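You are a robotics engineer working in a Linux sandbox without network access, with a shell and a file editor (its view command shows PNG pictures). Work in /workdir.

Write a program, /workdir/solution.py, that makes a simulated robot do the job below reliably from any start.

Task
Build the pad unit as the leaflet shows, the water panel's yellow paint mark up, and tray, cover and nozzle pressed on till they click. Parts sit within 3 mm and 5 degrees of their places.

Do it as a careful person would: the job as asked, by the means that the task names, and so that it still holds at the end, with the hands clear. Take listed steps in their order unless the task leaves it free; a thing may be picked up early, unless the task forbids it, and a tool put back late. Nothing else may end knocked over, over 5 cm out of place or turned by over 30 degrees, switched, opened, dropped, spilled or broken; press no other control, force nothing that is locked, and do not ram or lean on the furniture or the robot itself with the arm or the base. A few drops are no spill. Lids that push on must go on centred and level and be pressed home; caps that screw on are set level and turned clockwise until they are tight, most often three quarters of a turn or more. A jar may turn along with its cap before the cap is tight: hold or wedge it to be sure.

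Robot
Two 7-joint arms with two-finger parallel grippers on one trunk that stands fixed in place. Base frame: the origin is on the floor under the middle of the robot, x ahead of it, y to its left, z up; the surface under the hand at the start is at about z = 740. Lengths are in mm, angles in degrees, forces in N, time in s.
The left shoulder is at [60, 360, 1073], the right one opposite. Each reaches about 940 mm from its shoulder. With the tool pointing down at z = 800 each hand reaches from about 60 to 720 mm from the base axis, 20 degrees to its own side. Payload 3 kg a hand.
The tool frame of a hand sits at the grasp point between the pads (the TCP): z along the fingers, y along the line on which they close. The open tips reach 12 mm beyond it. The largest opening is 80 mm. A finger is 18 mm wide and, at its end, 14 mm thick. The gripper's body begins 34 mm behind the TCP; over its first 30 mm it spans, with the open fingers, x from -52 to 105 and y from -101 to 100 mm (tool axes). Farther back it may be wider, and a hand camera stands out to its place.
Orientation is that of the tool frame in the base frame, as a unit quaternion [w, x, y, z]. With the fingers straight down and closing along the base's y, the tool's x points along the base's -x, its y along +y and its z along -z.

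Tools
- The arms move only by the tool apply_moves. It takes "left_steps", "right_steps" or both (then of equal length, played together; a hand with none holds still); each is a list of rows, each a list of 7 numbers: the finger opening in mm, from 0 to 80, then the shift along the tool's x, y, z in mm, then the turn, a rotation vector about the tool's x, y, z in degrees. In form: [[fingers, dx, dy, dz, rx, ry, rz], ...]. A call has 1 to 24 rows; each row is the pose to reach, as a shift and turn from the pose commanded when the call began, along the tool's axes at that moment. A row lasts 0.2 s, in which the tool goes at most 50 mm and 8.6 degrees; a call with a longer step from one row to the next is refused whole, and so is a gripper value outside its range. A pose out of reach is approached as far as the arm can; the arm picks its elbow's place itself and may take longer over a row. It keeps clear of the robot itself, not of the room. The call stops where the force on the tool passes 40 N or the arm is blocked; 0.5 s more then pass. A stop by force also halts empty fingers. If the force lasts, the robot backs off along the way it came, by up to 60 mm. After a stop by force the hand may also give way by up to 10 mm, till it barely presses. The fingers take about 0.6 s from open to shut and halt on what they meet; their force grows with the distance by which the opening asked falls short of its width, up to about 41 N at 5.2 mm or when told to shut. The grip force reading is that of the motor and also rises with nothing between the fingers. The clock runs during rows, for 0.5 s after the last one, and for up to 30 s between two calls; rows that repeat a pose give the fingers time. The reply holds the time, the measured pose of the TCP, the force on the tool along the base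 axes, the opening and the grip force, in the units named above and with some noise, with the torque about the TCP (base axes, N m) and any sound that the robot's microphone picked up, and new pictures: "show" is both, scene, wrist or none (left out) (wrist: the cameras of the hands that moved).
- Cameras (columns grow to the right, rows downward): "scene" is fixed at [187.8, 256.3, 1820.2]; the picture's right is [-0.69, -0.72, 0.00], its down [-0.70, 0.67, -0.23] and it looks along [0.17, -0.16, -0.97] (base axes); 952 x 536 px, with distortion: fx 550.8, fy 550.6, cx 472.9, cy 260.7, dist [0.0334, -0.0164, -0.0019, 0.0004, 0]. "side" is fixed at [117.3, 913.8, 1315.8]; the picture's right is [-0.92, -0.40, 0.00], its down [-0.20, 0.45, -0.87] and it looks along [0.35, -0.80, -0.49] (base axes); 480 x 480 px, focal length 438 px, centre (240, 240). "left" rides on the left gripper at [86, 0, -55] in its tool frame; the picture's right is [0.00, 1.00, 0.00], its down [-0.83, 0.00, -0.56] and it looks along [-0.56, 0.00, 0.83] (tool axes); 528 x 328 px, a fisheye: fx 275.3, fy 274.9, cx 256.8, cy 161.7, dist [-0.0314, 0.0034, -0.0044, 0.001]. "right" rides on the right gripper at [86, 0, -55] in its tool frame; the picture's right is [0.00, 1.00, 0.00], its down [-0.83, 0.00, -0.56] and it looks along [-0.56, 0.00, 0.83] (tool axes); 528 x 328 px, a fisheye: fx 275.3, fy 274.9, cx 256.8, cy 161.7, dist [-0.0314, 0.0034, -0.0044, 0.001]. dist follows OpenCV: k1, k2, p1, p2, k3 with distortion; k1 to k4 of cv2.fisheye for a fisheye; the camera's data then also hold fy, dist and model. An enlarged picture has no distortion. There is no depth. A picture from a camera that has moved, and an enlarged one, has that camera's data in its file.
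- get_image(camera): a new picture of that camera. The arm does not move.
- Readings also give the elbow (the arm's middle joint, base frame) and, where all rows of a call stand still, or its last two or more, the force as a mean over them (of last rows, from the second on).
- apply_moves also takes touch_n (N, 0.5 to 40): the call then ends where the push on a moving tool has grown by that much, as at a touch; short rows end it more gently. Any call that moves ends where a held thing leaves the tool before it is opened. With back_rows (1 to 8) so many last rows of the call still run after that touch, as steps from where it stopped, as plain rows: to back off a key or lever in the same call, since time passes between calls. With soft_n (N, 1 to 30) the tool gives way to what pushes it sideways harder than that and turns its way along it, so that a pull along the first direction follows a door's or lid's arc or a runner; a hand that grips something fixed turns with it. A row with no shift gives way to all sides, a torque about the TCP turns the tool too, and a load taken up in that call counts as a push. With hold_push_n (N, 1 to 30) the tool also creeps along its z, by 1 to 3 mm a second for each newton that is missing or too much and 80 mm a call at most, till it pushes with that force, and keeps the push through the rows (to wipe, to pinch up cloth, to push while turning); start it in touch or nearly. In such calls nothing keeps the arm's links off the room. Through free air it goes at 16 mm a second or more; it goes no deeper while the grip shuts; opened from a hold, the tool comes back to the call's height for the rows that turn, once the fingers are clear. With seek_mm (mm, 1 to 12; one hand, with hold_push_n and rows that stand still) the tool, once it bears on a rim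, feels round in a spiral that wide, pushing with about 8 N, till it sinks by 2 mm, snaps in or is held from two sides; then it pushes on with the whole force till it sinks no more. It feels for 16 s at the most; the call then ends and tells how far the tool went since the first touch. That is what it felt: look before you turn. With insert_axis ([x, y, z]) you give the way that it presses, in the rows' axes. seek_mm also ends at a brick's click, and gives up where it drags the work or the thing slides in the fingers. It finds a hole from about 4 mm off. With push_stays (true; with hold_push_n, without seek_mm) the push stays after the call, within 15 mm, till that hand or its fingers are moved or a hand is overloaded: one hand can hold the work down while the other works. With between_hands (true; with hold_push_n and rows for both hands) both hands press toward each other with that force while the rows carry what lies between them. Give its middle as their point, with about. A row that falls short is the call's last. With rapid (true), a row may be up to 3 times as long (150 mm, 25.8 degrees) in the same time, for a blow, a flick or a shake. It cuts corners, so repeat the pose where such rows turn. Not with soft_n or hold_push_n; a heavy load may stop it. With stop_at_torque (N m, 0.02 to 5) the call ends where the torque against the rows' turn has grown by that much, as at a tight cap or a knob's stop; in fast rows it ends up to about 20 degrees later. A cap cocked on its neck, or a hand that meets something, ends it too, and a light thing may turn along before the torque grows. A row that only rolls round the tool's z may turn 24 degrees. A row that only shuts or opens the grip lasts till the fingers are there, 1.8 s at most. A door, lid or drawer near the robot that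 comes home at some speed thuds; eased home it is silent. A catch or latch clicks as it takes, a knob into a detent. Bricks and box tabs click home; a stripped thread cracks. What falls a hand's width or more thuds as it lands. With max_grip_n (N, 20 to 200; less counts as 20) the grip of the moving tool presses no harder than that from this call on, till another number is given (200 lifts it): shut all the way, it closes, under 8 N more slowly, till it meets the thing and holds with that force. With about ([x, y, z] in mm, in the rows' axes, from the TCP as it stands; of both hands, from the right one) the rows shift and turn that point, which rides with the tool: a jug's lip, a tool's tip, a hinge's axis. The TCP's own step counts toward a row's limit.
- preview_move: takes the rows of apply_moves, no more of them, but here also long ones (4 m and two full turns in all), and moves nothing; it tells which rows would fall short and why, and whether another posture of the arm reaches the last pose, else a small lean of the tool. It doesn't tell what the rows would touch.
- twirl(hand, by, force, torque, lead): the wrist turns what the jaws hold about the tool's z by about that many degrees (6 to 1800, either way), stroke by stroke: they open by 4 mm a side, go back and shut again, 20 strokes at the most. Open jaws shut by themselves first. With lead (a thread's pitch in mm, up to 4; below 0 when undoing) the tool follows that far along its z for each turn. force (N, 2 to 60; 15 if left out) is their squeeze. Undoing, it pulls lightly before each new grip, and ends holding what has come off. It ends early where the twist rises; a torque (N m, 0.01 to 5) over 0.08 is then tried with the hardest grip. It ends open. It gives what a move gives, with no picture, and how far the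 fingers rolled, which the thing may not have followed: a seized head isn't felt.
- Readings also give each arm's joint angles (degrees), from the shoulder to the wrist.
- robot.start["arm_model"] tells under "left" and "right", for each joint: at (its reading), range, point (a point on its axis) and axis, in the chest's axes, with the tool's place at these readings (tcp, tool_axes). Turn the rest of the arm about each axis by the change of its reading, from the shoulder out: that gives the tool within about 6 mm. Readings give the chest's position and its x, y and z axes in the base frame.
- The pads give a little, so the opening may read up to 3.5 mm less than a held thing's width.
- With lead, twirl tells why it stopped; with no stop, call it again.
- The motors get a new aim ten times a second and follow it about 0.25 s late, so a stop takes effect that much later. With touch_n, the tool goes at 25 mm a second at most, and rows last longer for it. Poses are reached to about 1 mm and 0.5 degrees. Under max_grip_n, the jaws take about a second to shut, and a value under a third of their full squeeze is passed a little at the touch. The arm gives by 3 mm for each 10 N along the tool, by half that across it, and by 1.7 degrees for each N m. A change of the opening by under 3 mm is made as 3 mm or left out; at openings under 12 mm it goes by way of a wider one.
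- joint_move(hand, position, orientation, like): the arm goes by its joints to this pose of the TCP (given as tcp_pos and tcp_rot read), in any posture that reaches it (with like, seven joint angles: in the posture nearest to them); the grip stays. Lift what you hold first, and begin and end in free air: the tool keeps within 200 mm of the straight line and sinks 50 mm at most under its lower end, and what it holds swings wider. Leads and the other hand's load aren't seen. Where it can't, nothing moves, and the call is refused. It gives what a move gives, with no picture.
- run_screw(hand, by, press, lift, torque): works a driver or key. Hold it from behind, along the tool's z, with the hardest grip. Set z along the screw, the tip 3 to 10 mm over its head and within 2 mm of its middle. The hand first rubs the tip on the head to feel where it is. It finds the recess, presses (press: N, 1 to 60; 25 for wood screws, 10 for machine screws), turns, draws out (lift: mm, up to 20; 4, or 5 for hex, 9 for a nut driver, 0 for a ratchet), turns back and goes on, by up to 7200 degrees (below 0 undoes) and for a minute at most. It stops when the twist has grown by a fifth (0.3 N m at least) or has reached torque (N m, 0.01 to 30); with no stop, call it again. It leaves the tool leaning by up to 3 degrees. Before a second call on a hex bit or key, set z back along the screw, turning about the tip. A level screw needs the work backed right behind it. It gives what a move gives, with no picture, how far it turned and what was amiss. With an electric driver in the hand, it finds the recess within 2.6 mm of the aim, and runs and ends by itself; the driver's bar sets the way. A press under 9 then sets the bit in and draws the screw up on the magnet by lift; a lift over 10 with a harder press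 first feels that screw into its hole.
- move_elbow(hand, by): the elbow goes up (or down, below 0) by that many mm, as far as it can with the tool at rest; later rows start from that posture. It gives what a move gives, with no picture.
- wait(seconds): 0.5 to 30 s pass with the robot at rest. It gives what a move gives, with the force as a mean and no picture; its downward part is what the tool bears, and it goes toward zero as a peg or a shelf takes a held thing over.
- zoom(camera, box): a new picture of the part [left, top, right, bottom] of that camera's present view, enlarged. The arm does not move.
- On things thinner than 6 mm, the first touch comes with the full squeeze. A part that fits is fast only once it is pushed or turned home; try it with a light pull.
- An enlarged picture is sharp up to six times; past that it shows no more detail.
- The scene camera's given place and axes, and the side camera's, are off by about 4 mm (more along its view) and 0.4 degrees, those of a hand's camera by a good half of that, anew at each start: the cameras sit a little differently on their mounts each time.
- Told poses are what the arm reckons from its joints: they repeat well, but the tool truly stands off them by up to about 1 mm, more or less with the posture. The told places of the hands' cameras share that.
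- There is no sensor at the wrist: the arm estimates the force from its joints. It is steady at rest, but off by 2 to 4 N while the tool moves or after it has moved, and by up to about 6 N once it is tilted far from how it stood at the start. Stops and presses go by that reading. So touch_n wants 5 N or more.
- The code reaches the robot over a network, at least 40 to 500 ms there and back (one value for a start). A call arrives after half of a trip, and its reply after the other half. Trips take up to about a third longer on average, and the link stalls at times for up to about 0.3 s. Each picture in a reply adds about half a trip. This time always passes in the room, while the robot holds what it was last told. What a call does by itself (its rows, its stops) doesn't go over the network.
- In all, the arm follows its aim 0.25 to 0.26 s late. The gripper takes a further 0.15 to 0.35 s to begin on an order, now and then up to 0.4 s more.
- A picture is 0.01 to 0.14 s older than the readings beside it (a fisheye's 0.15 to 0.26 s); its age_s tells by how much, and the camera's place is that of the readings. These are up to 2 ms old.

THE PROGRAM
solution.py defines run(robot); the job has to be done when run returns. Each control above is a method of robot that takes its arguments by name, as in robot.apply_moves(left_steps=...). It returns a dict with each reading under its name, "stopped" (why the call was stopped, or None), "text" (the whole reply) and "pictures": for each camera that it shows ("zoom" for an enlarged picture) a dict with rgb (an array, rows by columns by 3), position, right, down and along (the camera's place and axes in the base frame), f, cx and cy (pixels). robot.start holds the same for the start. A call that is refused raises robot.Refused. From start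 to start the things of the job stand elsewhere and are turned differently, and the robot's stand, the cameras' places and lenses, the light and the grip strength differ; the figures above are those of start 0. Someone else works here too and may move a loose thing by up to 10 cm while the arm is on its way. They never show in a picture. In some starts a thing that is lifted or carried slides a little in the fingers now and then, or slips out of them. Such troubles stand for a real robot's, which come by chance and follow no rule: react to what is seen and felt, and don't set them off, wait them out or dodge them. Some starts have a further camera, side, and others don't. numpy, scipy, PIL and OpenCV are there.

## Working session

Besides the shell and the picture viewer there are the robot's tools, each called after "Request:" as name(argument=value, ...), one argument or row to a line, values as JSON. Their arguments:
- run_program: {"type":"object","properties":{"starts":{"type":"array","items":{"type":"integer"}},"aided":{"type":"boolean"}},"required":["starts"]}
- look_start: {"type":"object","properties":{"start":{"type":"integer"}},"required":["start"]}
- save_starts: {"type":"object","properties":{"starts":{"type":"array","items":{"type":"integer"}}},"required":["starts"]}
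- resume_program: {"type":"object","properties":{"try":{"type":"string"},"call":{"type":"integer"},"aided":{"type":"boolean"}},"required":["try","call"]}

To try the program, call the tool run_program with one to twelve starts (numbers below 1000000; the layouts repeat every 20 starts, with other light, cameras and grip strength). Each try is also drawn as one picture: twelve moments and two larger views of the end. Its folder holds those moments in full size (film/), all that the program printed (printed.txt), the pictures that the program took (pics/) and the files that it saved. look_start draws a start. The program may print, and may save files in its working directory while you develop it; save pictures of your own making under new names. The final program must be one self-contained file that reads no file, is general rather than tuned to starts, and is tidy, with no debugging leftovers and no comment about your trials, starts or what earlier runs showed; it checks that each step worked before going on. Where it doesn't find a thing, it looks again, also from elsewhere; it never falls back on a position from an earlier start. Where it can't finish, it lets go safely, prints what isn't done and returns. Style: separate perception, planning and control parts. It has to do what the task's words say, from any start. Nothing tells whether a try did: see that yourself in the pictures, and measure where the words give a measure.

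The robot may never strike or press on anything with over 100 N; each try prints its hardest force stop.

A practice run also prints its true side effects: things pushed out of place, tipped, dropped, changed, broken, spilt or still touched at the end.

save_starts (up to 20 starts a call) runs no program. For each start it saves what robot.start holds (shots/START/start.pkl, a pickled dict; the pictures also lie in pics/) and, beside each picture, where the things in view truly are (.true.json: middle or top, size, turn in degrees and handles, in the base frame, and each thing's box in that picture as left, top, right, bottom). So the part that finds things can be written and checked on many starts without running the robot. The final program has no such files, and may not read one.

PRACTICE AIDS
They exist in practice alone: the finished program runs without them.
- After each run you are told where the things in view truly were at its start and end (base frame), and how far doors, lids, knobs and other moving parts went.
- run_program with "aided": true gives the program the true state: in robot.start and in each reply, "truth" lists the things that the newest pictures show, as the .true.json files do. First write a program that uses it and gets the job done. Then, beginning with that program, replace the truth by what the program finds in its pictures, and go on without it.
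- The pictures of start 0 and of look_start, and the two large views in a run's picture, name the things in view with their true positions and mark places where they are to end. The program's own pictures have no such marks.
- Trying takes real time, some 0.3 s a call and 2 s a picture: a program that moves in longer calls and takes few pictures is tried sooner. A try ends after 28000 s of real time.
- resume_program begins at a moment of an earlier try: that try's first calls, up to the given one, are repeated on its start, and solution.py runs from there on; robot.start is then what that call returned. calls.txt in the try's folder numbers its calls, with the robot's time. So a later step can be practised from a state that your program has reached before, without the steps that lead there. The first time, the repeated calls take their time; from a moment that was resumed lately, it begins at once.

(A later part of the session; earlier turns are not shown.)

```bash
cd /workdir && ls -la . src dev && wc -l src/*.py && cat build.sh && cat src/00_head.py src/10_geometry.py src/25_robot.py
```

```text
.:
total 120
drwxr-xr-x 10 agent agent  4096 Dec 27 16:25 .
drwxr-xr-x 22 root  root   4096 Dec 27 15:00 ..
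drwxr-xr-x  2 agent agent  4096 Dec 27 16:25 __pycache__
-rwxr-xr-x  1 agent agent   317 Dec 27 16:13 build.sh
drwxr-xr-x  2 agent agent  4096 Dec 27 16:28 dev
-rwxr-xr-x  1 agent agent   298 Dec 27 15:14 last.sh
-rw-r--r--  1 agent agent     0 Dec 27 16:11 log.txt
drwxr-xr-x  2 agent agent  4096 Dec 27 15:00 pics
drwxr-xr-x 36 agent agent  4096 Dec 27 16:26 runs
drwxr-xr-x 22 agent agent  4096 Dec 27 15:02 shots
-rw-r--r--  1 agent agent 65419 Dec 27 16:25 solution.py
drwxr-xr-x  2 agent agent  4096 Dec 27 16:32 src
drwxr-xr-x  3 agent agent  4096 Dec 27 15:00 start0
-rwxr-xr-x  1 agent agent   239 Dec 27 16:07 tl.sh
drwxr-xr-x  2 agent agent  4096 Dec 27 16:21 v

dev:
total 120
drwxr-xr-x  2 agent agent 4096 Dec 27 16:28 .
drwxr-xr-x 10 agent agent 4096 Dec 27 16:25 ..
-rw-r--r--  1 agent agent 1007 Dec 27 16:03 devtail.py
-rw-r--r--  1 agent agent  891 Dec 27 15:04 e1.py
-rw-r--r--  1 agent agent 1174 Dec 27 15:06 e2.py
-rw-r--r--  1 agent agent  786 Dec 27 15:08 e3.py
-rw-r--r--  1 agent agent 1629 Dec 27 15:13 e4.py
-rw-r--r--  1 agent agent  693 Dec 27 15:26 e5.py
-rw-r--r--  1 agent agent 1312 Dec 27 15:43 e6.py
-rw-r--r--  1 agent agent 2971 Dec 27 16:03 fake.py
-rw-r--r--  1 agent agent  682 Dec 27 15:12 k1.py
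-rw-r--r--  1 agent agent 2172 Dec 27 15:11 kin.py
-rw-r--r--  1 agent agent 1753 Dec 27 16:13 m1.py
-rw-r--r--  1 agent agent 1101 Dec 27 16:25 m2.py
-rw-r--r--  1 agent agent  769 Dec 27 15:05 mont.py
-rw-r--r--  1 agent agent  565 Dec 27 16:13 p1.py
-rw-r--r--  1 agent agent 1619 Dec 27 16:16 p2.py
-rw-r--r--  1 agent agent 2003 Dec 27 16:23 p3.py
-rw-r--r--  1 agent agent 2431 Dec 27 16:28 p4.py
-rw-r--r--  1 agent agent 3900 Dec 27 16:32 pl.py
-rw-r--r--  1 agent agent  821 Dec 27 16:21 rect.py
-rw-r--r--  1 agent agent  945 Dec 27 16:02 sheet.py
-rw-r--r--  1 agent agent 3343 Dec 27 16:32 stub_eyes.py
-rw-r--r--  1 agent agent  864 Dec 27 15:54 t_dbg.py
-rw-r--r--  1 agent agent 1492 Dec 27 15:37 t_links.py
-rw-r--r--  1 agent agent  686 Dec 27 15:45 t_null.py
-rw-r--r--  1 agent agent 1110 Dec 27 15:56 t_plan.py
-rw-r--r--  1 agent agent 1024 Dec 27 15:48 t_tight.py
-rw-r--r--  1 agent agent 3243 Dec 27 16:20 tomo.py
-rw-r--r--  1 agent agent 4028 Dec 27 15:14 xlib.py

src:
total 108
drwxr-xr-x  2 agent agent  4096 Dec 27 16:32 .
drwxr-xr-x 10 agent agent  4096 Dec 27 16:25 ..
-rw-r--r--  1 agent agent   607 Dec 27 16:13 00_head.py
-rw-r--r--  1 agent agent  5673 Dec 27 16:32 10_geometry.py
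-rw-r--r--  1 agent agent  5875 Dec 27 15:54 25_robot.py
-rw-r--r--  1 agent agent  2905 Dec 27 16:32 28_outline.py
-rw-r--r--  1 agent agent  6094 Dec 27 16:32 29_shapes.py
-rw-r--r--  1 agent agent  8144 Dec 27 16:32 30_kit.py
-rw-r--r--  1 agent agent  5511 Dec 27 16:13 38_world.py
-rw-r--r--  1 agent agent 12452 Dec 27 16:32 42_fit.py
-rw-r--r--  1 agent agent  5159 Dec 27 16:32 44_search.py
-rw-r--r--  1 agent agent 12210 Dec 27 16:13 50_planning.py
-rw-r--r--  1 agent agent  7659 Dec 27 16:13 60_control.py
-rw-r--r--  1 agent agent  7330 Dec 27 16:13 70_job.py
   24 src/00_head.py
  153 src/10_geometry.py
  106 src/25_robot.py
   67 src/28_outline.py
   95 src/29_shapes.py
  142 src/30_kit.py
  126 src/38_world.py
  220 src/42_fit.py
   99 src/44_search.py
  215 src/50_planning.py
  172 src/60_control.py
  158 src/70_job.py
 1577 total
#!/bin/bash
# build.sh stub|dev|final
cd /workdir
case $1 in
 stub) cat src/[0-3]* dev/stub_eyes.py src/50* src/60* src/70* dev/devtail.py > solution.py;;
 dev) cat src/*.py dev/devtail.py > solution.py;;
 final) cat src/*.py | grep -v '#D$' > solution.py;;
esac
python -m py_compile solution.py && wc -l solution.py
"""Builds the pad unit in the leaflet's order: strainer, frame, water panel, tray, cover, nozzle.

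The file holds, in this order: geometry, the models of the kit and the robot, perception,
planning, control, and the steps of the job.
"""

import heapq
import itertools
from dataclasses import dataclass, field, replace

import cv2
import numpy as np
from scipy import ndimage
from scipy.spatial.transform import Rotation


class Trouble(Exception):
    """Something did not go as it should; the step is begun afresh."""


class Refusal(Trouble):
    """The robot refused a call, and nothing has moved."""


# ==================================================================================================
# Geometry. Poses are 4 x 4 matrices, lengths are in mm and angles in degrees.
# ==================================================================================================

X, Y, Z = np.eye(3)


def unit(v):
    v = np.asarray(v, float)
    return v / np.maximum(np.linalg.norm(v, axis=-1, keepdims=True), 1e-9)


def pose(position=(0, 0, 0), rotation=np.eye(3)):
    T = np.eye(4)
    T[:3, :3], T[:3, 3] = rotation, position
    return T


def shift(x=0.0, y=0.0, z=0.0):
    return pose((x, y, z))


def turn(axis, angle):
    return pose(rotation=Rotation.from_rotvec(unit(axis) * np.radians(angle)).as_matrix())


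def axes(z, y):
    """The turn that has this z axis, and its y axis as near to y as can be."""
    z = unit(z)
    y = unit(y - z * np.dot(y, z))
    return pose(rotation=np.column_stack([np.cross(y, z), y, z]))


def inv(T):
    return pose(-T[:3, :3].T @ T[:3, 3], T[:3, :3].T)


def apply(T, points):
    return np.asarray(points, float) @ T[:3, :3].T + T[:3, 3]


def twist(T):
    """The shift and the rotation vector of a pose, as six numbers."""
    return np.r_[T[:3, 3], Rotation.from_matrix(T[:3, :3]).as_rotvec(degrees=True)]


def from_twist(v):
    return pose(v[:3], Rotation.from_rotvec(v[3:], degrees=True).as_matrix())


def apart(A, B):
    """The distance and the angle between two poses."""
    v = twist(inv(A) @ B)
    return np.linalg.norm(v[:3]), np.linalg.norm(v[3:])


def between(A, B, fraction):
    return A @ from_twist(twist(inv(A) @ B) * fraction)


def angle_between(a, b):
    return np.degrees(np.arccos(np.clip(unit(a) @ unit(b), -1, 1)))


def direction(heading, elevation=0.0):
    h, e = np.radians([heading, elevation])
    return np.array([np.cos(h) * np.cos(e), np.sin(h) * np.cos(e), np.sin(e)])


def span(limits):
    """A pair of limits; a single number stands for minus and plus that."""
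    return np.array(sorted(limits) if np.ndim(limits) else (-limits, limits), float)


class Solids:
    """A set of boxes, each given by the pose of its middle and half its three lengths."""

    def __init__(self, poses=(), half=()):
        self.poses = np.reshape(poses, (-1, 4, 4))
        self.half = np.reshape(half, (-1, 3))

    def __add__(self, other):
        return Solids(np.r_[self.poses, other.poses], np.r_[self.half, other.half])

    def at(self, T):
        return Solids(T @ self.poses, self.half)

    def mirrored(self, *normals):
        """These boxes together with their mirror images."""
        solids = self
        for normal in normals:
            flip = pose(rotation=np.eye(3) - 2 * np.outer(normal, normal))
            solids = solids + Solids(flip @ solids.poses @ flip, solids.half)
        return solids

    def grown(self, by):
        return Solids(self.poses, self.half + by)

    @property
    def corners(self):
        signs = np.array(list(itertools.product((-1, 1), repeat=3)))
        return np.concatenate([apply(T, signs * half) for T, half in zip(self.poses, self.half)])

    def _local(self, points):
        """The points' coordinates in each box's axes, by axis, box and point."""
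        ways = self.poses[:, :3, :3].transpose(2, 0, 1)
        return ways @ points.T - (ways * self.poses[:, :3, 3]).sum(2, keepdims=True)

    def distances(self, points):
        """How far each point (columns) lies outside each box (rows)."""
        out = np.abs(self._local(points)) - self.half.T[..., None]
        return np.sqrt((np.maximum(out, 0) ** 2).sum(0)) + np.minimum(out.max(0), 0)

    def clearance(self, moving, poses, enough):
        """The gap to the moving boxes at each of their poses, by separating axes, up to `enough`."""
        if len(poses) > 200:
            return np.concatenate([self.clearance(moving, poses[i:i + 200], enough) for i in range(0, len(poses), 200)])
        placed = (np.asarray(poses)[:, None] @ moving.poses).reshape(-1, 4, 4)
        half = np.tile(moving.half, (len(poses), 1))
        a, b = np.nonzero(self.distances(placed[:, :3, 3]) - np.linalg.norm(half, axis=1) < enough)
        own, other = self.poses[a, :3, :3].swapaxes(1, 2), placed[b, :3, :3].swapaxes(1, 2)
        offset = placed[b, :3, 3] - self.poses[a, :3, 3]
        crossed = np.cross(own[:, :, None], other[:, None]).reshape(-1, 9, 3) + 1e-7 * own[:, :1]
        ways = unit(np.concatenate([own, other, crossed, offset[:, None]], 1))
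        gaps = (np.abs(ways @ offset[..., None])
                - np.abs(ways @ own.swapaxes(1, 2)) @ self.half[a, :, None]
                - np.abs(ways @ other.swapaxes(1, 2)) @ half[b, :, None]).max((1, 2))
        least = np.full(len(poses), float(enough))
        np.minimum.at(least, b // len(moving.half), gaps)
        return least

    def hide(self, eye, points, skin=0.7):
        """Which of these points lie behind or inside a box, seen from the eye."""
        start = self._local(eye[None])
        way = self._local(points) - start
        way[np.abs(way) < 1e-9] = 1e-9
        half = np.maximum(self.half - skin, 0.1).T[..., None]
        a, b = (-half - start) / way, (half - start) / way
        enter, leave = np.minimum(a, b).max(0), np.maximum(a, b).min(0)
        return ((enter < leave) & (enter > 0) & (enter < 1)).any(0)


def box(x, y, z):
    limits = np.array([span(x), span(y), span(z)])
    return Solids(pose(limits.mean(1)), (limits[:, 1] - limits[:, 0]) / 2)


def cylinder(radius, z):
    """An upright cylinder, as four boxes that make up an octagon."""
    bar = box(0.96 * radius, 0.4 * radius, z)
    return sum((bar.at(turn(Z, angle)) for angle in (45, 90, 135)), bar)


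# ==================================================================================================
# The model of the robot
# ==================================================================================================

DOWN = axes(-Z, Y)
CAMERA_MOUNT = shift(86, 0, -55) @ axes((-0.5628, 0, 0.8266), np.array([-0.8266, 0, -0.5628]))
FINGER_TIP = 12.0
GRIPPER_BODY = (box(22, 102, (-150, -34)) + box(33, 40, (-108, -70)) + cylinder(46, (-150, -108))
                + box((-53, -30), 17, (-80, -43))
                + box((75, 110), 13, (-81, -46)) + box((30, 80), 6, (-112, -66)))
ROBOT_STAND = (box((-250, 200), 520, (0, 745)) + box((-250, -80), 80, (0, 2000))
               + box((-90, 150), (260, 460), (740, 1130)).mirrored(Y))


def gripper_solids(opening):
    finger = box(9, (0, 14), (-8, FINGER_TIP)) + box(10, (3, 20), (-21, -8)) + box(11, (6, 26), (-34, -21))
    return GRIPPER_BODY + finger.at(shift(y=opening / 2)).mirrored(Y)


def closing_solids(opening):
    """The gripper, with the room that its fingers sweep as they close."""
    return gripper_solids(opening) + box(9, opening / 2, (-8, FINGER_TIP))


class Arm:
    """The kinematics of one arm. Each method works on many postures at once."""

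    EASY = np.array([0, 0, 0, 115, 0, 70, 0.0])
    RADII = np.array([70, 70, 70, 85, 60, 60, 50, 40, 42, 54, 54, 50, 48, 48, 48.0])

    def __init__(self, start, name):
        model = start["arm_model"][name]
        chest = pose(start["chest position"], np.array(start["chest axes"]).T)
        self.at = np.array(model["at"])
        self.low, self.high = np.array(model["range"]).T
        self.points = apply(chest, model["point"])
        self.axes = unit(model["axis"]) @ chest[:3, :3].T
        self.tool = chest @ pose(model["tcp"]) @ axes(model["tool_axes"][2], np.array(model["tool_axes"][1]))
        self.cross = np.cross(np.eye(3)[None], self.axes[:, None])
        self.middle = np.r_[self.EASY[:6], (self.low[6] + self.high[6]) / 2]

    def forward(self, q):
        """The tool's pose, and a point on each joint's axis with that axis."""
        angle = np.radians(q - self.at)[..., None, None]
        turns = np.eye(3) + np.sin(angle) * self.cross + (1 - np.cos(angle)) * (self.cross @ self.cross)
        links = np.tile(np.eye(4), (len(q), 7, 1, 1))
        links[..., :3, :3] = turns
        links[..., :3, 3] = self.points - (turns @ self.points[..., None])[..., 0]
        for joint in range(1, 7):
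            links[:, joint] = links[:, joint - 1] @ links[:, joint]
        points = (links[..., :3, :3] @ self.points[..., None])[..., 0] + links[..., :3, 3]
        return links[:, 6] @ self.tool, points, (links[..., :3, :3] @ self.axes[..., None])[..., 0]

    def margin(self, q):
        """How far the joints are from their limits; a stretched elbow counts as one."""
        return np.minimum(np.minimum(q - self.low, self.high - q).min(1), q[:, 3] - 35)

    def strain(self, q):
        """How contorted the postures are."""
        return (((q - self.middle) / [150, 90, 70, 120, 110, 70, 170]) ** 2).sum(1)

    def solve(self, targets, seeds, rounds=12, easy=False):
        """Postures that reach the targets, and their margins (-90 where there is none).

        They are the nearest to the seeds, as the robot finds them on a straight move, or, if
        `easy`, those with the elbow on top."""
        q = np.array(np.broadcast_to(seeds, (len(targets), 7)), float)
        for left in range(rounds, -1, -1):
            tool, points, ways = self.forward(q)
            turns = targets[:, :3, :3] @ tool[:, :3, :3].swapaxes(1, 2)
            error = np.c_[(targets - tool)[:, :3, 3] / 300, Rotation.from_matrix(turns).as_rotvec()]
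            if not left:
                break
            J = np.concatenate([np.cross(ways, tool[:, None, :3, 3] - points) / 300, ways], 2).swapaxes(1, 2)
            inverse = np.linalg.solve(J @ J.swapaxes(1, 2) + 5e-4 * np.eye(6), J).swapaxes(1, 2)
            pull = np.zeros_like(q)
            if easy and left > 6:
                pull[:, 2] = -0.7 * np.radians(q[:, 2])
            step = np.degrees(pull + (inverse @ (error[..., None] - J @ pull[..., None]))[..., 0])
            q += step * np.minimum(1, 20 / np.abs(step).max(1, keepdims=True).clip(1e-9))
            if easy:
                q[:, 6] = (q[:, 6] - self.middle[6] + 180) % 360 - 180 + self.middle[6]
            q[:, :6] = q[:, :6].clip(self.low[:6], self.high[:6])
        return q, np.where(np.linalg.norm(error, axis=1) < 0.003, self.margin(q), -90.0)

    def swivelled(self, q, angle):
        """The postures with the elbow swung round the line from the shoulder to the wrist."""
        points, sense = self.forward(q)[1], np.sign(self.axes[0, 2])
        swing = Rotation.from_rotvec(unit(points[:, 4] - points[:, 1]) * angle, degrees=True)
        shoulder = Rotation.from_euler("ZYZ", q[:, :3] * [sense, 1, sense], degrees=True)
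        one = (swing * shoulder).as_euler("ZYZ", degrees=True) * [sense, 1, sense]
        other = (one * [1, -1, 1] + [360, 180, 360]) % 360 - 180
        return np.c_[np.where(np.abs(one[:, 2:]) < 90, one, other), q[:, 3:]]

    def balls(self, q):
        """The middles of the balls, of sizes RADII, that cover the arm's links."""
        tool, points, ways = self.forward(q)
        shoulder, elbow, wrist = points[:, 1], points[:, 3], points[:, 4]
        along = ways[:, 4] * np.sign((ways[:, 4] * (wrist - elbow)).sum(1, keepdims=True))
        upper = [shoulder + (points[:, 2] - shoulder) * share for share in (0, 0.35, 0.7)]
        lower = [wrist - along * back - ways[:, 5] * aside
                 for back, aside in ((330, 0), (260, 0), (200, 40), (140, 70), (70, 80), (0, 70), (0, 15), (0, -15))]
        head = [tool[:, :3, 3] - tool[:, :3, 2] * back for back in (155, 200, 245)]
        return np.stack(upper + [elbow] + lower + head, 1)
```

```bash
cd /workdir && cat src/28_outline.py src/29_shapes.py src/30_kit.py
```

```text
# ==================================================================================================
# Outlines: the edges by which a thing is known in a picture, cut into short pieces
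# ==================================================================================================

PIECE_POINTS = 12
ALONG_PIECE = np.linspace(0.05, 0.95, PIECE_POINTS)


def straight(a, b, longest=18.0):
    """A straight edge, as an array by piece, point and coordinate."""
    a, b = np.array(a, float), np.array(b, float)
    count = int(np.ceil(np.linalg.norm(b - a) / longest))
    return a + (b - a) * ((np.arange(count)[:, None] + ALONG_PIECE) / count)[..., None]


def chain(*corners):
    return [straight(a, b) for a, b in zip(corners, corners[1:])]


def circle(radius, z, y=0.0, count=10):
    angle = 2 * np.pi * (np.arange(count)[:, None] + ALONG_PIECE) / count
    return np.stack([radius * np.cos(angle), y + radius * np.sin(angle), z + 0 * angle], 2)


def mirrored(edges, *normals):
    for normal in normals:
        edges = edges + [edge * (1 - 2 * normal) for edge in edges]
    return edges


def bar(section, along):
    """A rounded, convex bar, given by points round one end and the way to the other end."""
    return np.array([section, np.add(section, along)], float)


def barrel(radius, low, high, top_radius=None):
    return np.array([circle(r, z, count=4).reshape(-1, 3) for r, z in ((radius, low), (top_radius or radius, high))])


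def colour(light=9, warm=9, green=9, rough=9):
    """Limits of how much lighter, warmer and greener than the board's wood a thing is, and how patterned."""
    return np.array([span(limits) for limits in (light, warm, green, rough)])


@dataclass
class Outline:
    body: Solids          # what blocks the view
    edges: list
    bars: list = ()       # rounded stretches, whose edges depend on the view
    colour: np.ndarray = None
    tone: int = 0         # whether it is darker (-1) or lighter (1) than what is usually behind it
    ragged: bool = False  # known by its pattern, not by sharp edges
    token: tuple = ()     # lines across what tells its ends apart, and the tint that changes along them

    def pieces(self, eye):
        """All pieces as seen from a point in the thing's own axes, and the edge that each is on."""
        edges = list(self.edges)
        for first, last in self.bars:
            along = unit((last - first).mean(0))
            across = unit(np.cross(along, first.mean(0) - eye))
            depth = (first - eye) @ np.cross(across, along)
            bearing = (first - eye) @ across / depth.clip(1e-3)
            for n in (bearing.argmin(), bearing.argmax()) if depth.min() > 0 else ():
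                edges.append(straight(first[n], last[n], np.clip(np.linalg.norm(last[n] - first[n]) / 3, 6, 18)))
        return np.concatenate(edges), np.repeat(np.arange(len(edges)), [len(edge) for edge in edges])


LIGHT, WARM = 0, 1
BLACK = colour((-9, -0.25), (-0.85, -0.2))


def board_outline():
    return Outline(box(*BOARD_SIZE, (-1, 0)), [], colour=colour(warm=0.22))


def pads_outline(opening):
    corners = np.array([(8.4, 0, 8.8), (8.6, 9.8, 8.8), (10.75, 8.8, -6.5), (-6.5, 7.65, -7.9), (-7.9, -0.15, -7)])
    corners[:, 1] += opening / 2
    edges = mirrored([straight(a, b, 5) for a, b in zip(corners, corners[1:])], Y)
    return Outline(box(6, (opening / 2, opening / 2 + 7), (-5, 8)).mirrored(Y), edges)


def base_outline():
    post = (box(36, (110, 145.3), (5, 45)) + box(36, (137, 145.3), (45, 101))
            + box((29.7, 36), (122, 145.3), (45, 101)).mirrored(X)
            + box(36, (142, 145.3), (101, 105)) + box((33.5, 36), (122, 145.3), (101, 105)).mirrored(X))
    pan = box(49, 157, (0, 6)) + box((47.2, 50), 156, (0, 35)).mirrored(X) + box(46, (157.2, 160), (0, 35)).mirrored(Y)
    along = (chain((35.9, 145.4, 35), (35.9, 145.4, 104.6), (35.8, 122, 104.6), (35.8, 122, 45.2), (35.7, 110, 45.2),
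                   (35.7, 110, 6))
             + chain((29.7, 137, 45), (29.7, 122, 45), (29.7, 122, 100.5), (29.7, 137, 100.5), (29.7, 137, 45))
             + [straight((x, 0, z), (x, 148, z)) for x, z in ((49.7, 35.1), (47.2, 35), (50, 2.2))])
    across = [straight((-x, y, z), (x, y, z)) for x, y, z in (
        (36, 145.4, 104.7), (29.7, 137.1, 99.8), (29.7, 137.3, 45.3), (36, 110, 45), (36, 110, 6), (38, 159.8, 35))]
    drain = [circle(23.7, 15), circle(19.7, 13.8), circle(10.8, 6)]
    return Outline(pan + post.mirrored(Y), mirrored(along, X, Y) + mirrored(across, Y) + drain)


def strainer_outline():
    rings = [circle(18.8, 23.4), circle(15.6, 23.8), circle(18.1, 0.4)]
    return Outline(cylinder(18.6, (0, 24)), rings, [barrel(18.6, 2, 22.5, 19.1)], colour(warm=(-9, -0.83)))


def frame_outline():
    leg = (box((25.5, 28), (120.7, 133.4), (0, 284.7)).mirrored(X) + box(25.5, (128, 130), (0, 288))
           + box(13, (130, 133), (0, 288)))
    trough = (box((24, 26), 121, (0, 22.7)) + box((26, 28), 121, (3, 13))).mirrored(X) + box(24, 128, (0, 2))
    body = leg.mirrored(Y) + trough + box(19, 70, (-2.5, 0)) + box(19, 35, (-5.5, 0)) + cylinder(7.7, (-18.8, 0))
    flange = [(25.2, 120.7, 0), (26.2, 120.8, 0), (27.1, 121.6, 0), (28, 124, 0), (28.3, 127, 0), (27.7, 130.4, 0), (26.3, 133.4, 0),
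              (25.4, 133.4, 0)]
    wall = [(24.5, 0, 22.7), (25.8, 0, 22.7), (28.2, 0, 11), (28.3, 0, 7), (27.2, 0, 3.5), (25, 0, 1), (21, 0, 0)]
    ends = (chain((26, 120.7, 284.7), (26.3, 133.4, 284.7)) + chain((24, 128.3, 288.3), (0, 134.1, 288.3))
            + chain((26.3, 122, 0), (26.3, 133.4, 0)) + chain((18.4, 100, -0.9), (18.4, 8, -7.2)))
    apex = [straight((0, 134.3, 0), (0, 134.3, 288))]
    return Outline(body, mirrored(ends, X, Y) + mirrored(apex, Y) + [circle(8.1, -18.7, count=6)],
                   mirrored([bar(flange, 284.7 * Z), bar(wall, 120.5 * Y)], X, Y) + [barrel(8.1, -18.5, -8)],
                   BLACK, tone=-1)


def panel_outline():
    x, y, z = 20.5, 126.5, 123
    edges = (mirrored([straight((x, y, -z), (x, y, z), 36)], X, Y) + mirrored([straight((x, -y, z), (x, y, z), 36)], X, Z)
             + mirrored([straight((-x, y, z), (x, y, z), 45)], Y, Z))
    return Outline(box(x, y, z), edges, (), colour(warm=(-0.6, -0.18), rough=(0.45, 9)), ragged=True,
                   token=([straight((side, -45, z - 5), (side, 45, z - 5), 99)[0] for side in (-x, 0, x)], WARM))


def tray_outline():
    tubes = np.arange(-2.5, 3) * 37.7
    body = (box((20.5, 22), 126.6, (-38.5, 0)).mirrored(X) + box((20.5, 22), 120.3, (-50, -38)).mirrored(X)
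            + box(20.5, (125.2, 126.6), (-27, 0)).mirrored(Y) + box(20.5, 125.5, (-26.8, -24.8))
            + box((-35, -22), 112, (-1.8, 0)) + box((22, 35), (3.5, 112), (-1.8, 0)).mirrored(Y)
            + box(16.3, (126.6, 131), (-2.6, -0.8)).mirrored(Y))
    body = sum((box(7, (y - 7, y + 7), (-25, -15.5)) for y in tubes), body)
    corner = (chain((22, 112, -0.3), (22, 126.6, -0.3), (22.5, 126.8, -38.5), (22.5, 120.2, -38.5), (22.7, 120.2, -49.7),
                    (22.7, 0, -49.7))
              + chain((20.6, 0, -0.2), (20.6, 125, -0.2)) + chain((20.5, 0, -24.8), (20.5, 125, -24.8)))
    end = [straight((-x, y, z), (x, y, z)) for x, y, z in ((20.5, 125.3, -24.9), (20.5, 125.4, -0.4), (22, 126.8, -27))]
    lips = [bar([(35.05, 4, -0.6), (34.6, 4, 0), (35, 4, -1.6), (28, 4, -0.9)], 108 * Y),
            bar([(22, 112.1, -0.3), (22, 112.1, -1.6), (22, 100, -0.9)], 13 * X)]
    tab = bar([(-16.3, 131, -0.9), (-16.3, 131, -2.5), (-16.3, 128.5, -1.7)], 32.6 * X)
    notch = mirrored([straight((23, 3.3, -0.3), (35, 3.3, -0.3))], Y)
    edges = mirrored(corner, X, Y) + mirrored(end, Y) + notch + [circle(8.5, -24.7, y, 6) for y in tubes]
    return Outline(body, edges, mirrored(lips, X, Y) + mirrored([tab], Y), BLACK, tone=-1,
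                   token=([straight((x, -9, 0), (x, 9, 0))[0] for x in (27, 29, 31)], LIGHT))


def cover_outline():
    body = box(23.1, 126.6, (-20, -17)) + box((18, 20), 110, (-27, -20)).mirrored(X) + cylinder(13.7, (-17.2, 0))
    plate = (mirrored([straight((23.1, -122, z), (23.1, 122, z)) for z in (-17.2, -19.7)], X)
             + mirrored([straight((-18, 126.6, z), (18, 126.6, z)) for z in (-17.2, -19.7)], Y))
    rings = [circle(13.5, -0.7), circle(7.3, -0.1), circle(5.75, -2.3, count=8), circle(13.9, -17.2)]
    return Outline(body, plate + rings, [barrel(13.9, -16.5, -1.5, 13.7)], colour((0.3, 9), (-0.7, -0.25)), tone=1)


def nozzle_outline():
    body = cylinder(5.5, (-16, 0)) + cylinder(10.8, (0, 12)) + cylinder(8.5, (12, 26)) + cylinder(7.3, (26, 30))
    rings = [circle(radius, z, count=6) for radius, z in ((4.3, -15.9), (10.3, 0), (10.5, 12), (8.2, 25.8), (7.15, 30))]
    nut = bar([11.5 * direction(angle) + 0.8 * Z for angle in range(30, 360, 60)], 10.4 * Z)
    return Outline(body, rings, [barrel(5.4, -14.5, -0.5), nut, barrel(8.4, 12.5, 25.5), barrel(7.3, 26.5, 29.5)],
                   colour(warm=(0.1, 9), green=(0.075, 9)), token=([straight((0, 0, 18), (0, 0, 31))[0]], WARM))


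# ==================================================================================================
# The model of the kit. Each part's own axes are those that it has in the finished unit: z up,
# y along the base, x to the base's far side.
# ==================================================================================================

BOARD_TOP = 752.0
BASE_ON_BOARD = shift(60, -45)
BOARD_SIZE = np.array([170.0, 420.0])
BOARD_FIXTURES = (box(52, (21, 34), (0, 30)).mirrored(Y).at(shift(0, -360))
                  + cylinder(12.5, (0, 18)).at(shift(-20, -265))
                  + box((30, 62), (135, 172), (0, 12)).mirrored(X, Y).at(BASE_ON_BOARD))
# The bench, and the room beyond the board's edges, which is left to whatever stands there.
KEEP_OUT = (box((-250, 900), 1200, (-100, -12)) + box((190, 900), 1200, (0, 265))
            + box((460, 900), 1200, (0, 1200)) + box((30, 900), (-1200, -432), (0, 145)))


@dataclass
class Grasp:
    tool: np.ndarray      # the tool's pose in the part's axes
    width: float
    opening: float
    cost: float = 0.0
    aside: float = 0.0    # the wide open hand stands off by this, and one finger draws the part in

    def stance(self, taking):
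        """The tool's pose in the part's axes and the opening, on taking the part or leaving it."""
        if taking and self.aside:
            return self.tool @ shift(y=self.aside), 80
        return self.tool, self.opening


@dataclass(eq=False)
class Part:
    name: str
    solids: Solids
    outline: Outline
    rests: tuple = (pose(),)      # how it may lie on the board, the usual way first
    seat: np.ndarray = field(default_factory=pose)      # its place in the base's axes
    turns: tuple = (0,)           # the turns about z that leave it the same
    foot: tuple = (0, 0, 0)       # a corner with which it enters the unit
    depth: float = 0.0            # how far above its seat it first meets the unit
    clicks: bool = False
    grasps: list = ()             # to mount it
    spare_grasps: list = ()       # only to move it to where there is more room
    second_grasps: list = ()      # for the other hand, where one cannot take it all the way
    pushes: list = ()             # to press it home with the fingertips

    @property
    def feet(self):
        return np.array([(x, y, 1) for x in (-1, 1) for y in (-1, 1)]) * self.foot


def grasp_family(point, approach, closing, width, play, tilts=(0,), cost=0.0, flipped=0.0):
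    """Grasps at a point, tilted about the closing line; `flipped` prices the camera's other side."""
    straight = pose(point) @ axes(approach, closing)
    return [Grasp(straight @ turn(Y, tilt) @ turn(Z, flip), width, min(width + 2 * play, 80),
                  cost + abs(tilt) / 15 + extra)
            for tilt in tilts for flip, extra in ((0, 0), (180, flipped)) if extra is not None]


def base_part():
    pan = box(50, 160, (0, 6)) + box((47, 50), 160, (0, 35)).mirrored(X) + box(50, (157, 160), (0, 35)).mirrored(Y)
    post = (box(36, (110, 145.5), (0, 45)) + box(36, (137, 145.5), (0, 105))
            + box((29.7, 36), (122, 145.5), (0, 105)).mirrored(X))
    return Part("base", pan + post.mirrored(Y), base_outline(), turns=(0, 180))


def strainer_part():
    tilts = (0, -12, 12, -20, 20, -28, 28)
    grasps = [grasp for aside, play in ((0, 8), (0, 4), (-4, 4), (4, 4))
              for grasp in grasp_family((aside, 0, 24), -Z, Y, 38, play, tilts, abs(aside) / 3 + (8 - play) / 4, None)]
    spare = []
    for forward in (0, -2, 2):
        spare += grasp_family((2 * forward, 0, 24), -Z, Y, 38, 4, range(-45, 46, 5), abs(forward) / 3, None)
        for side in (-1, 1):
            by_wall = grasp_family((forward, 16 * side, 23), -Z, Y, 5, 3, range(-25, 26, 5), 1 + abs(forward) / 3, None)
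            spare += by_wall + [replace(grasp, aside=31 * side, cost=grasp.cost + 1) for grasp in by_wall]
    rests = (pose(), shift(12, 0, 19) @ axes(-X, Y), shift(z=24) @ turn(Y, 180))
    return Part("strainer", cylinder(19, (0, 24)), strainer_outline(), rests, shift(z=6), tuple(range(0, 360, 10)),
                depth=9, grasps=grasps, spare_grasps=spare)


def frame_part():
    leg = box(28.5, (129, 134.5), (0, 288)) + box((25.5, 28.5), (120.7, 133.4), (0, 285)).mirrored(X)
    solids = leg.mirrored(Y) + box(28.5, 133, (0, 22.7)) + box(19, 70, (-6, 0)) + box(8, 8, (-19, 0))
    grasps = [grasp for side in (-1, 1)
              for grasp in grasp_family((-23, side * 127.5, 112), X, -Y, 12.3, 14, (0, -15, 15), flipped=1.0)]
    return Part("frame", solids, frame_outline(), (shift(-134, 0, 28.4) @ turn(Y, 90),), shift(z=46), foot=(28, 133, 0),
                depth=59, grasps=grasps, spare_grasps=grasps)


def panel_part():
    grasps = grasp_family((0, -106.5, 60), Y, X, 41, 14, flipped=2.0)
    second = [grasp for along in (0, -35, 35, -70, 70)
              for grasp in grasp_family((0, along, 113), -Z, X, 41, 12, (0, -12, 12, -22, 22), cost=abs(along) / 35)]
    return Part("panel", box(20.5, 126.5, 123), panel_outline(), (shift(z=126.5) @ axes(-X, -Z),), shift(z=186),
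                (0, 180), (20, 126, -123), depth=272, grasps=grasps, second_grasps=second)


def tray_part():
    solids = box(22.3, 127, (-50, 0)) + box(35.5, 113, (-2, 0)) + box(16.5, 132, (-2, 0))
    across = [grasp for along in (-20, 20) for grasp in grasp_family((0, along, 1), -Z, X, 70.5, 5, (0, -12, 12))]
    by_wall = [grasp for side, along in itertools.product((-28, 28), (-20, 20))
               for grasp in grasp_family((side, along, 1), -Z, X, 15, 4, (0, -12, 12))]
    return Part("tray", solids, tray_outline(), (shift(z=50),), shift(z=338), foot=(22, 120, -50), depth=47, clicks=True,
                grasps=across, spare_grasps=by_wall, pushes=grasp_family((0, 18, FINGER_TIP), -Z, X, 44, 0, (0, -12, 12)))


def cover_part():
    solids = box(23, 127, (-20, -17)) + box(20, 112, (-27, -20)) + cylinder(13.8, (-17, 0))
    grasps = [grasp for angle in (0, 90, 45, -45)
              for grasp in grasp_family((0, 0, -1), -Z, direction(angle), 27, 9, (0, -12, 12), cost=abs(angle) / 60)]
    pushes = [grasp for angle in (0, 90)
              for grasp in grasp_family((0, 0, FINGER_TIP), -Z, direction(angle), 0, 0, (0, -12, 12))]
    return Part("cover", solids, cover_outline(), (shift(z=27),), shift(z=358), (0, 180), (20, 110, -27), depth=8,
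                clicks=True, grasps=grasps, spare_grasps=grasps, pushes=pushes)


def nozzle_part():
    solids = cylinder(5.4, (-16, 0)) + cylinder(11, (0, 12)) + cylinder(8.4, (12, 30))
    grasps = [grasp for (tilt, height), play in itertools.product(((0, 3), (12, 4.5), (22, 5.5)), (7, 3.5))
              for grasp in grasp_family((height, 0, 22), -X, Y, 16.5, play, (-tilt,), (7 - play) / 4, flipped=3.0)]
    slants = [(np.array([0, np.cos(a), np.sin(a)]), max(22.0, 46 * abs(np.sin(a)) + 14 * abs(np.cos(a))))
              for a in np.radians([0, -15, 15, -30, 30, -45, 45, -75, 75, 90])]
    spare = [grasp for (closing, width), tilt, forward, height
             in itertools.product(slants, range(-50, 51, 5), (0, -4, 4), (3, 6))
             for grasp in grasp_family((height + min(abs(tilt) / 8, 2), 0, 7) + forward * np.cross(X, closing), -X,
                                       closing, round(width), 4, (tilt,),
                                       3 * abs(closing[1] * closing[2]) + (abs(forward) + height - 3) / 6)]
    pushes = [grasp for angle in (0, 90)
              for grasp in grasp_family((0, 0, 30 + FINGER_TIP), -Z, direction(angle), 0, 0, (0, -12, 12))]
    return Part("nozzle", solids, nozzle_outline(), (shift(7, 0, 10) @ axes(-X, Y),), shift(z=358),
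                tuple(range(0, 360, 60)), (0, 0, -16), depth=16, clicks=True, grasps=grasps, spare_grasps=spare, pushes=pushes)


BOARD = Part("board", box(*BOARD_SIZE, (-12, 0)), board_outline(), turns=(0, 180))
BASE, STRAINER, FRAME, PANEL = base_part(), strainer_part(), frame_part(), panel_part()
TRAY, COVER, NOZZLE = tray_part(), cover_part(), nozzle_part()
ORDER = (STRAINER, FRAME, PANEL, TRAY, COVER, NOZZLE)
SUPPORT = {STRAINER: BASE, FRAME: BASE, PANEL: FRAME, TRAY: FRAME, COVER: TRAY, NOZZLE: COVER}
```

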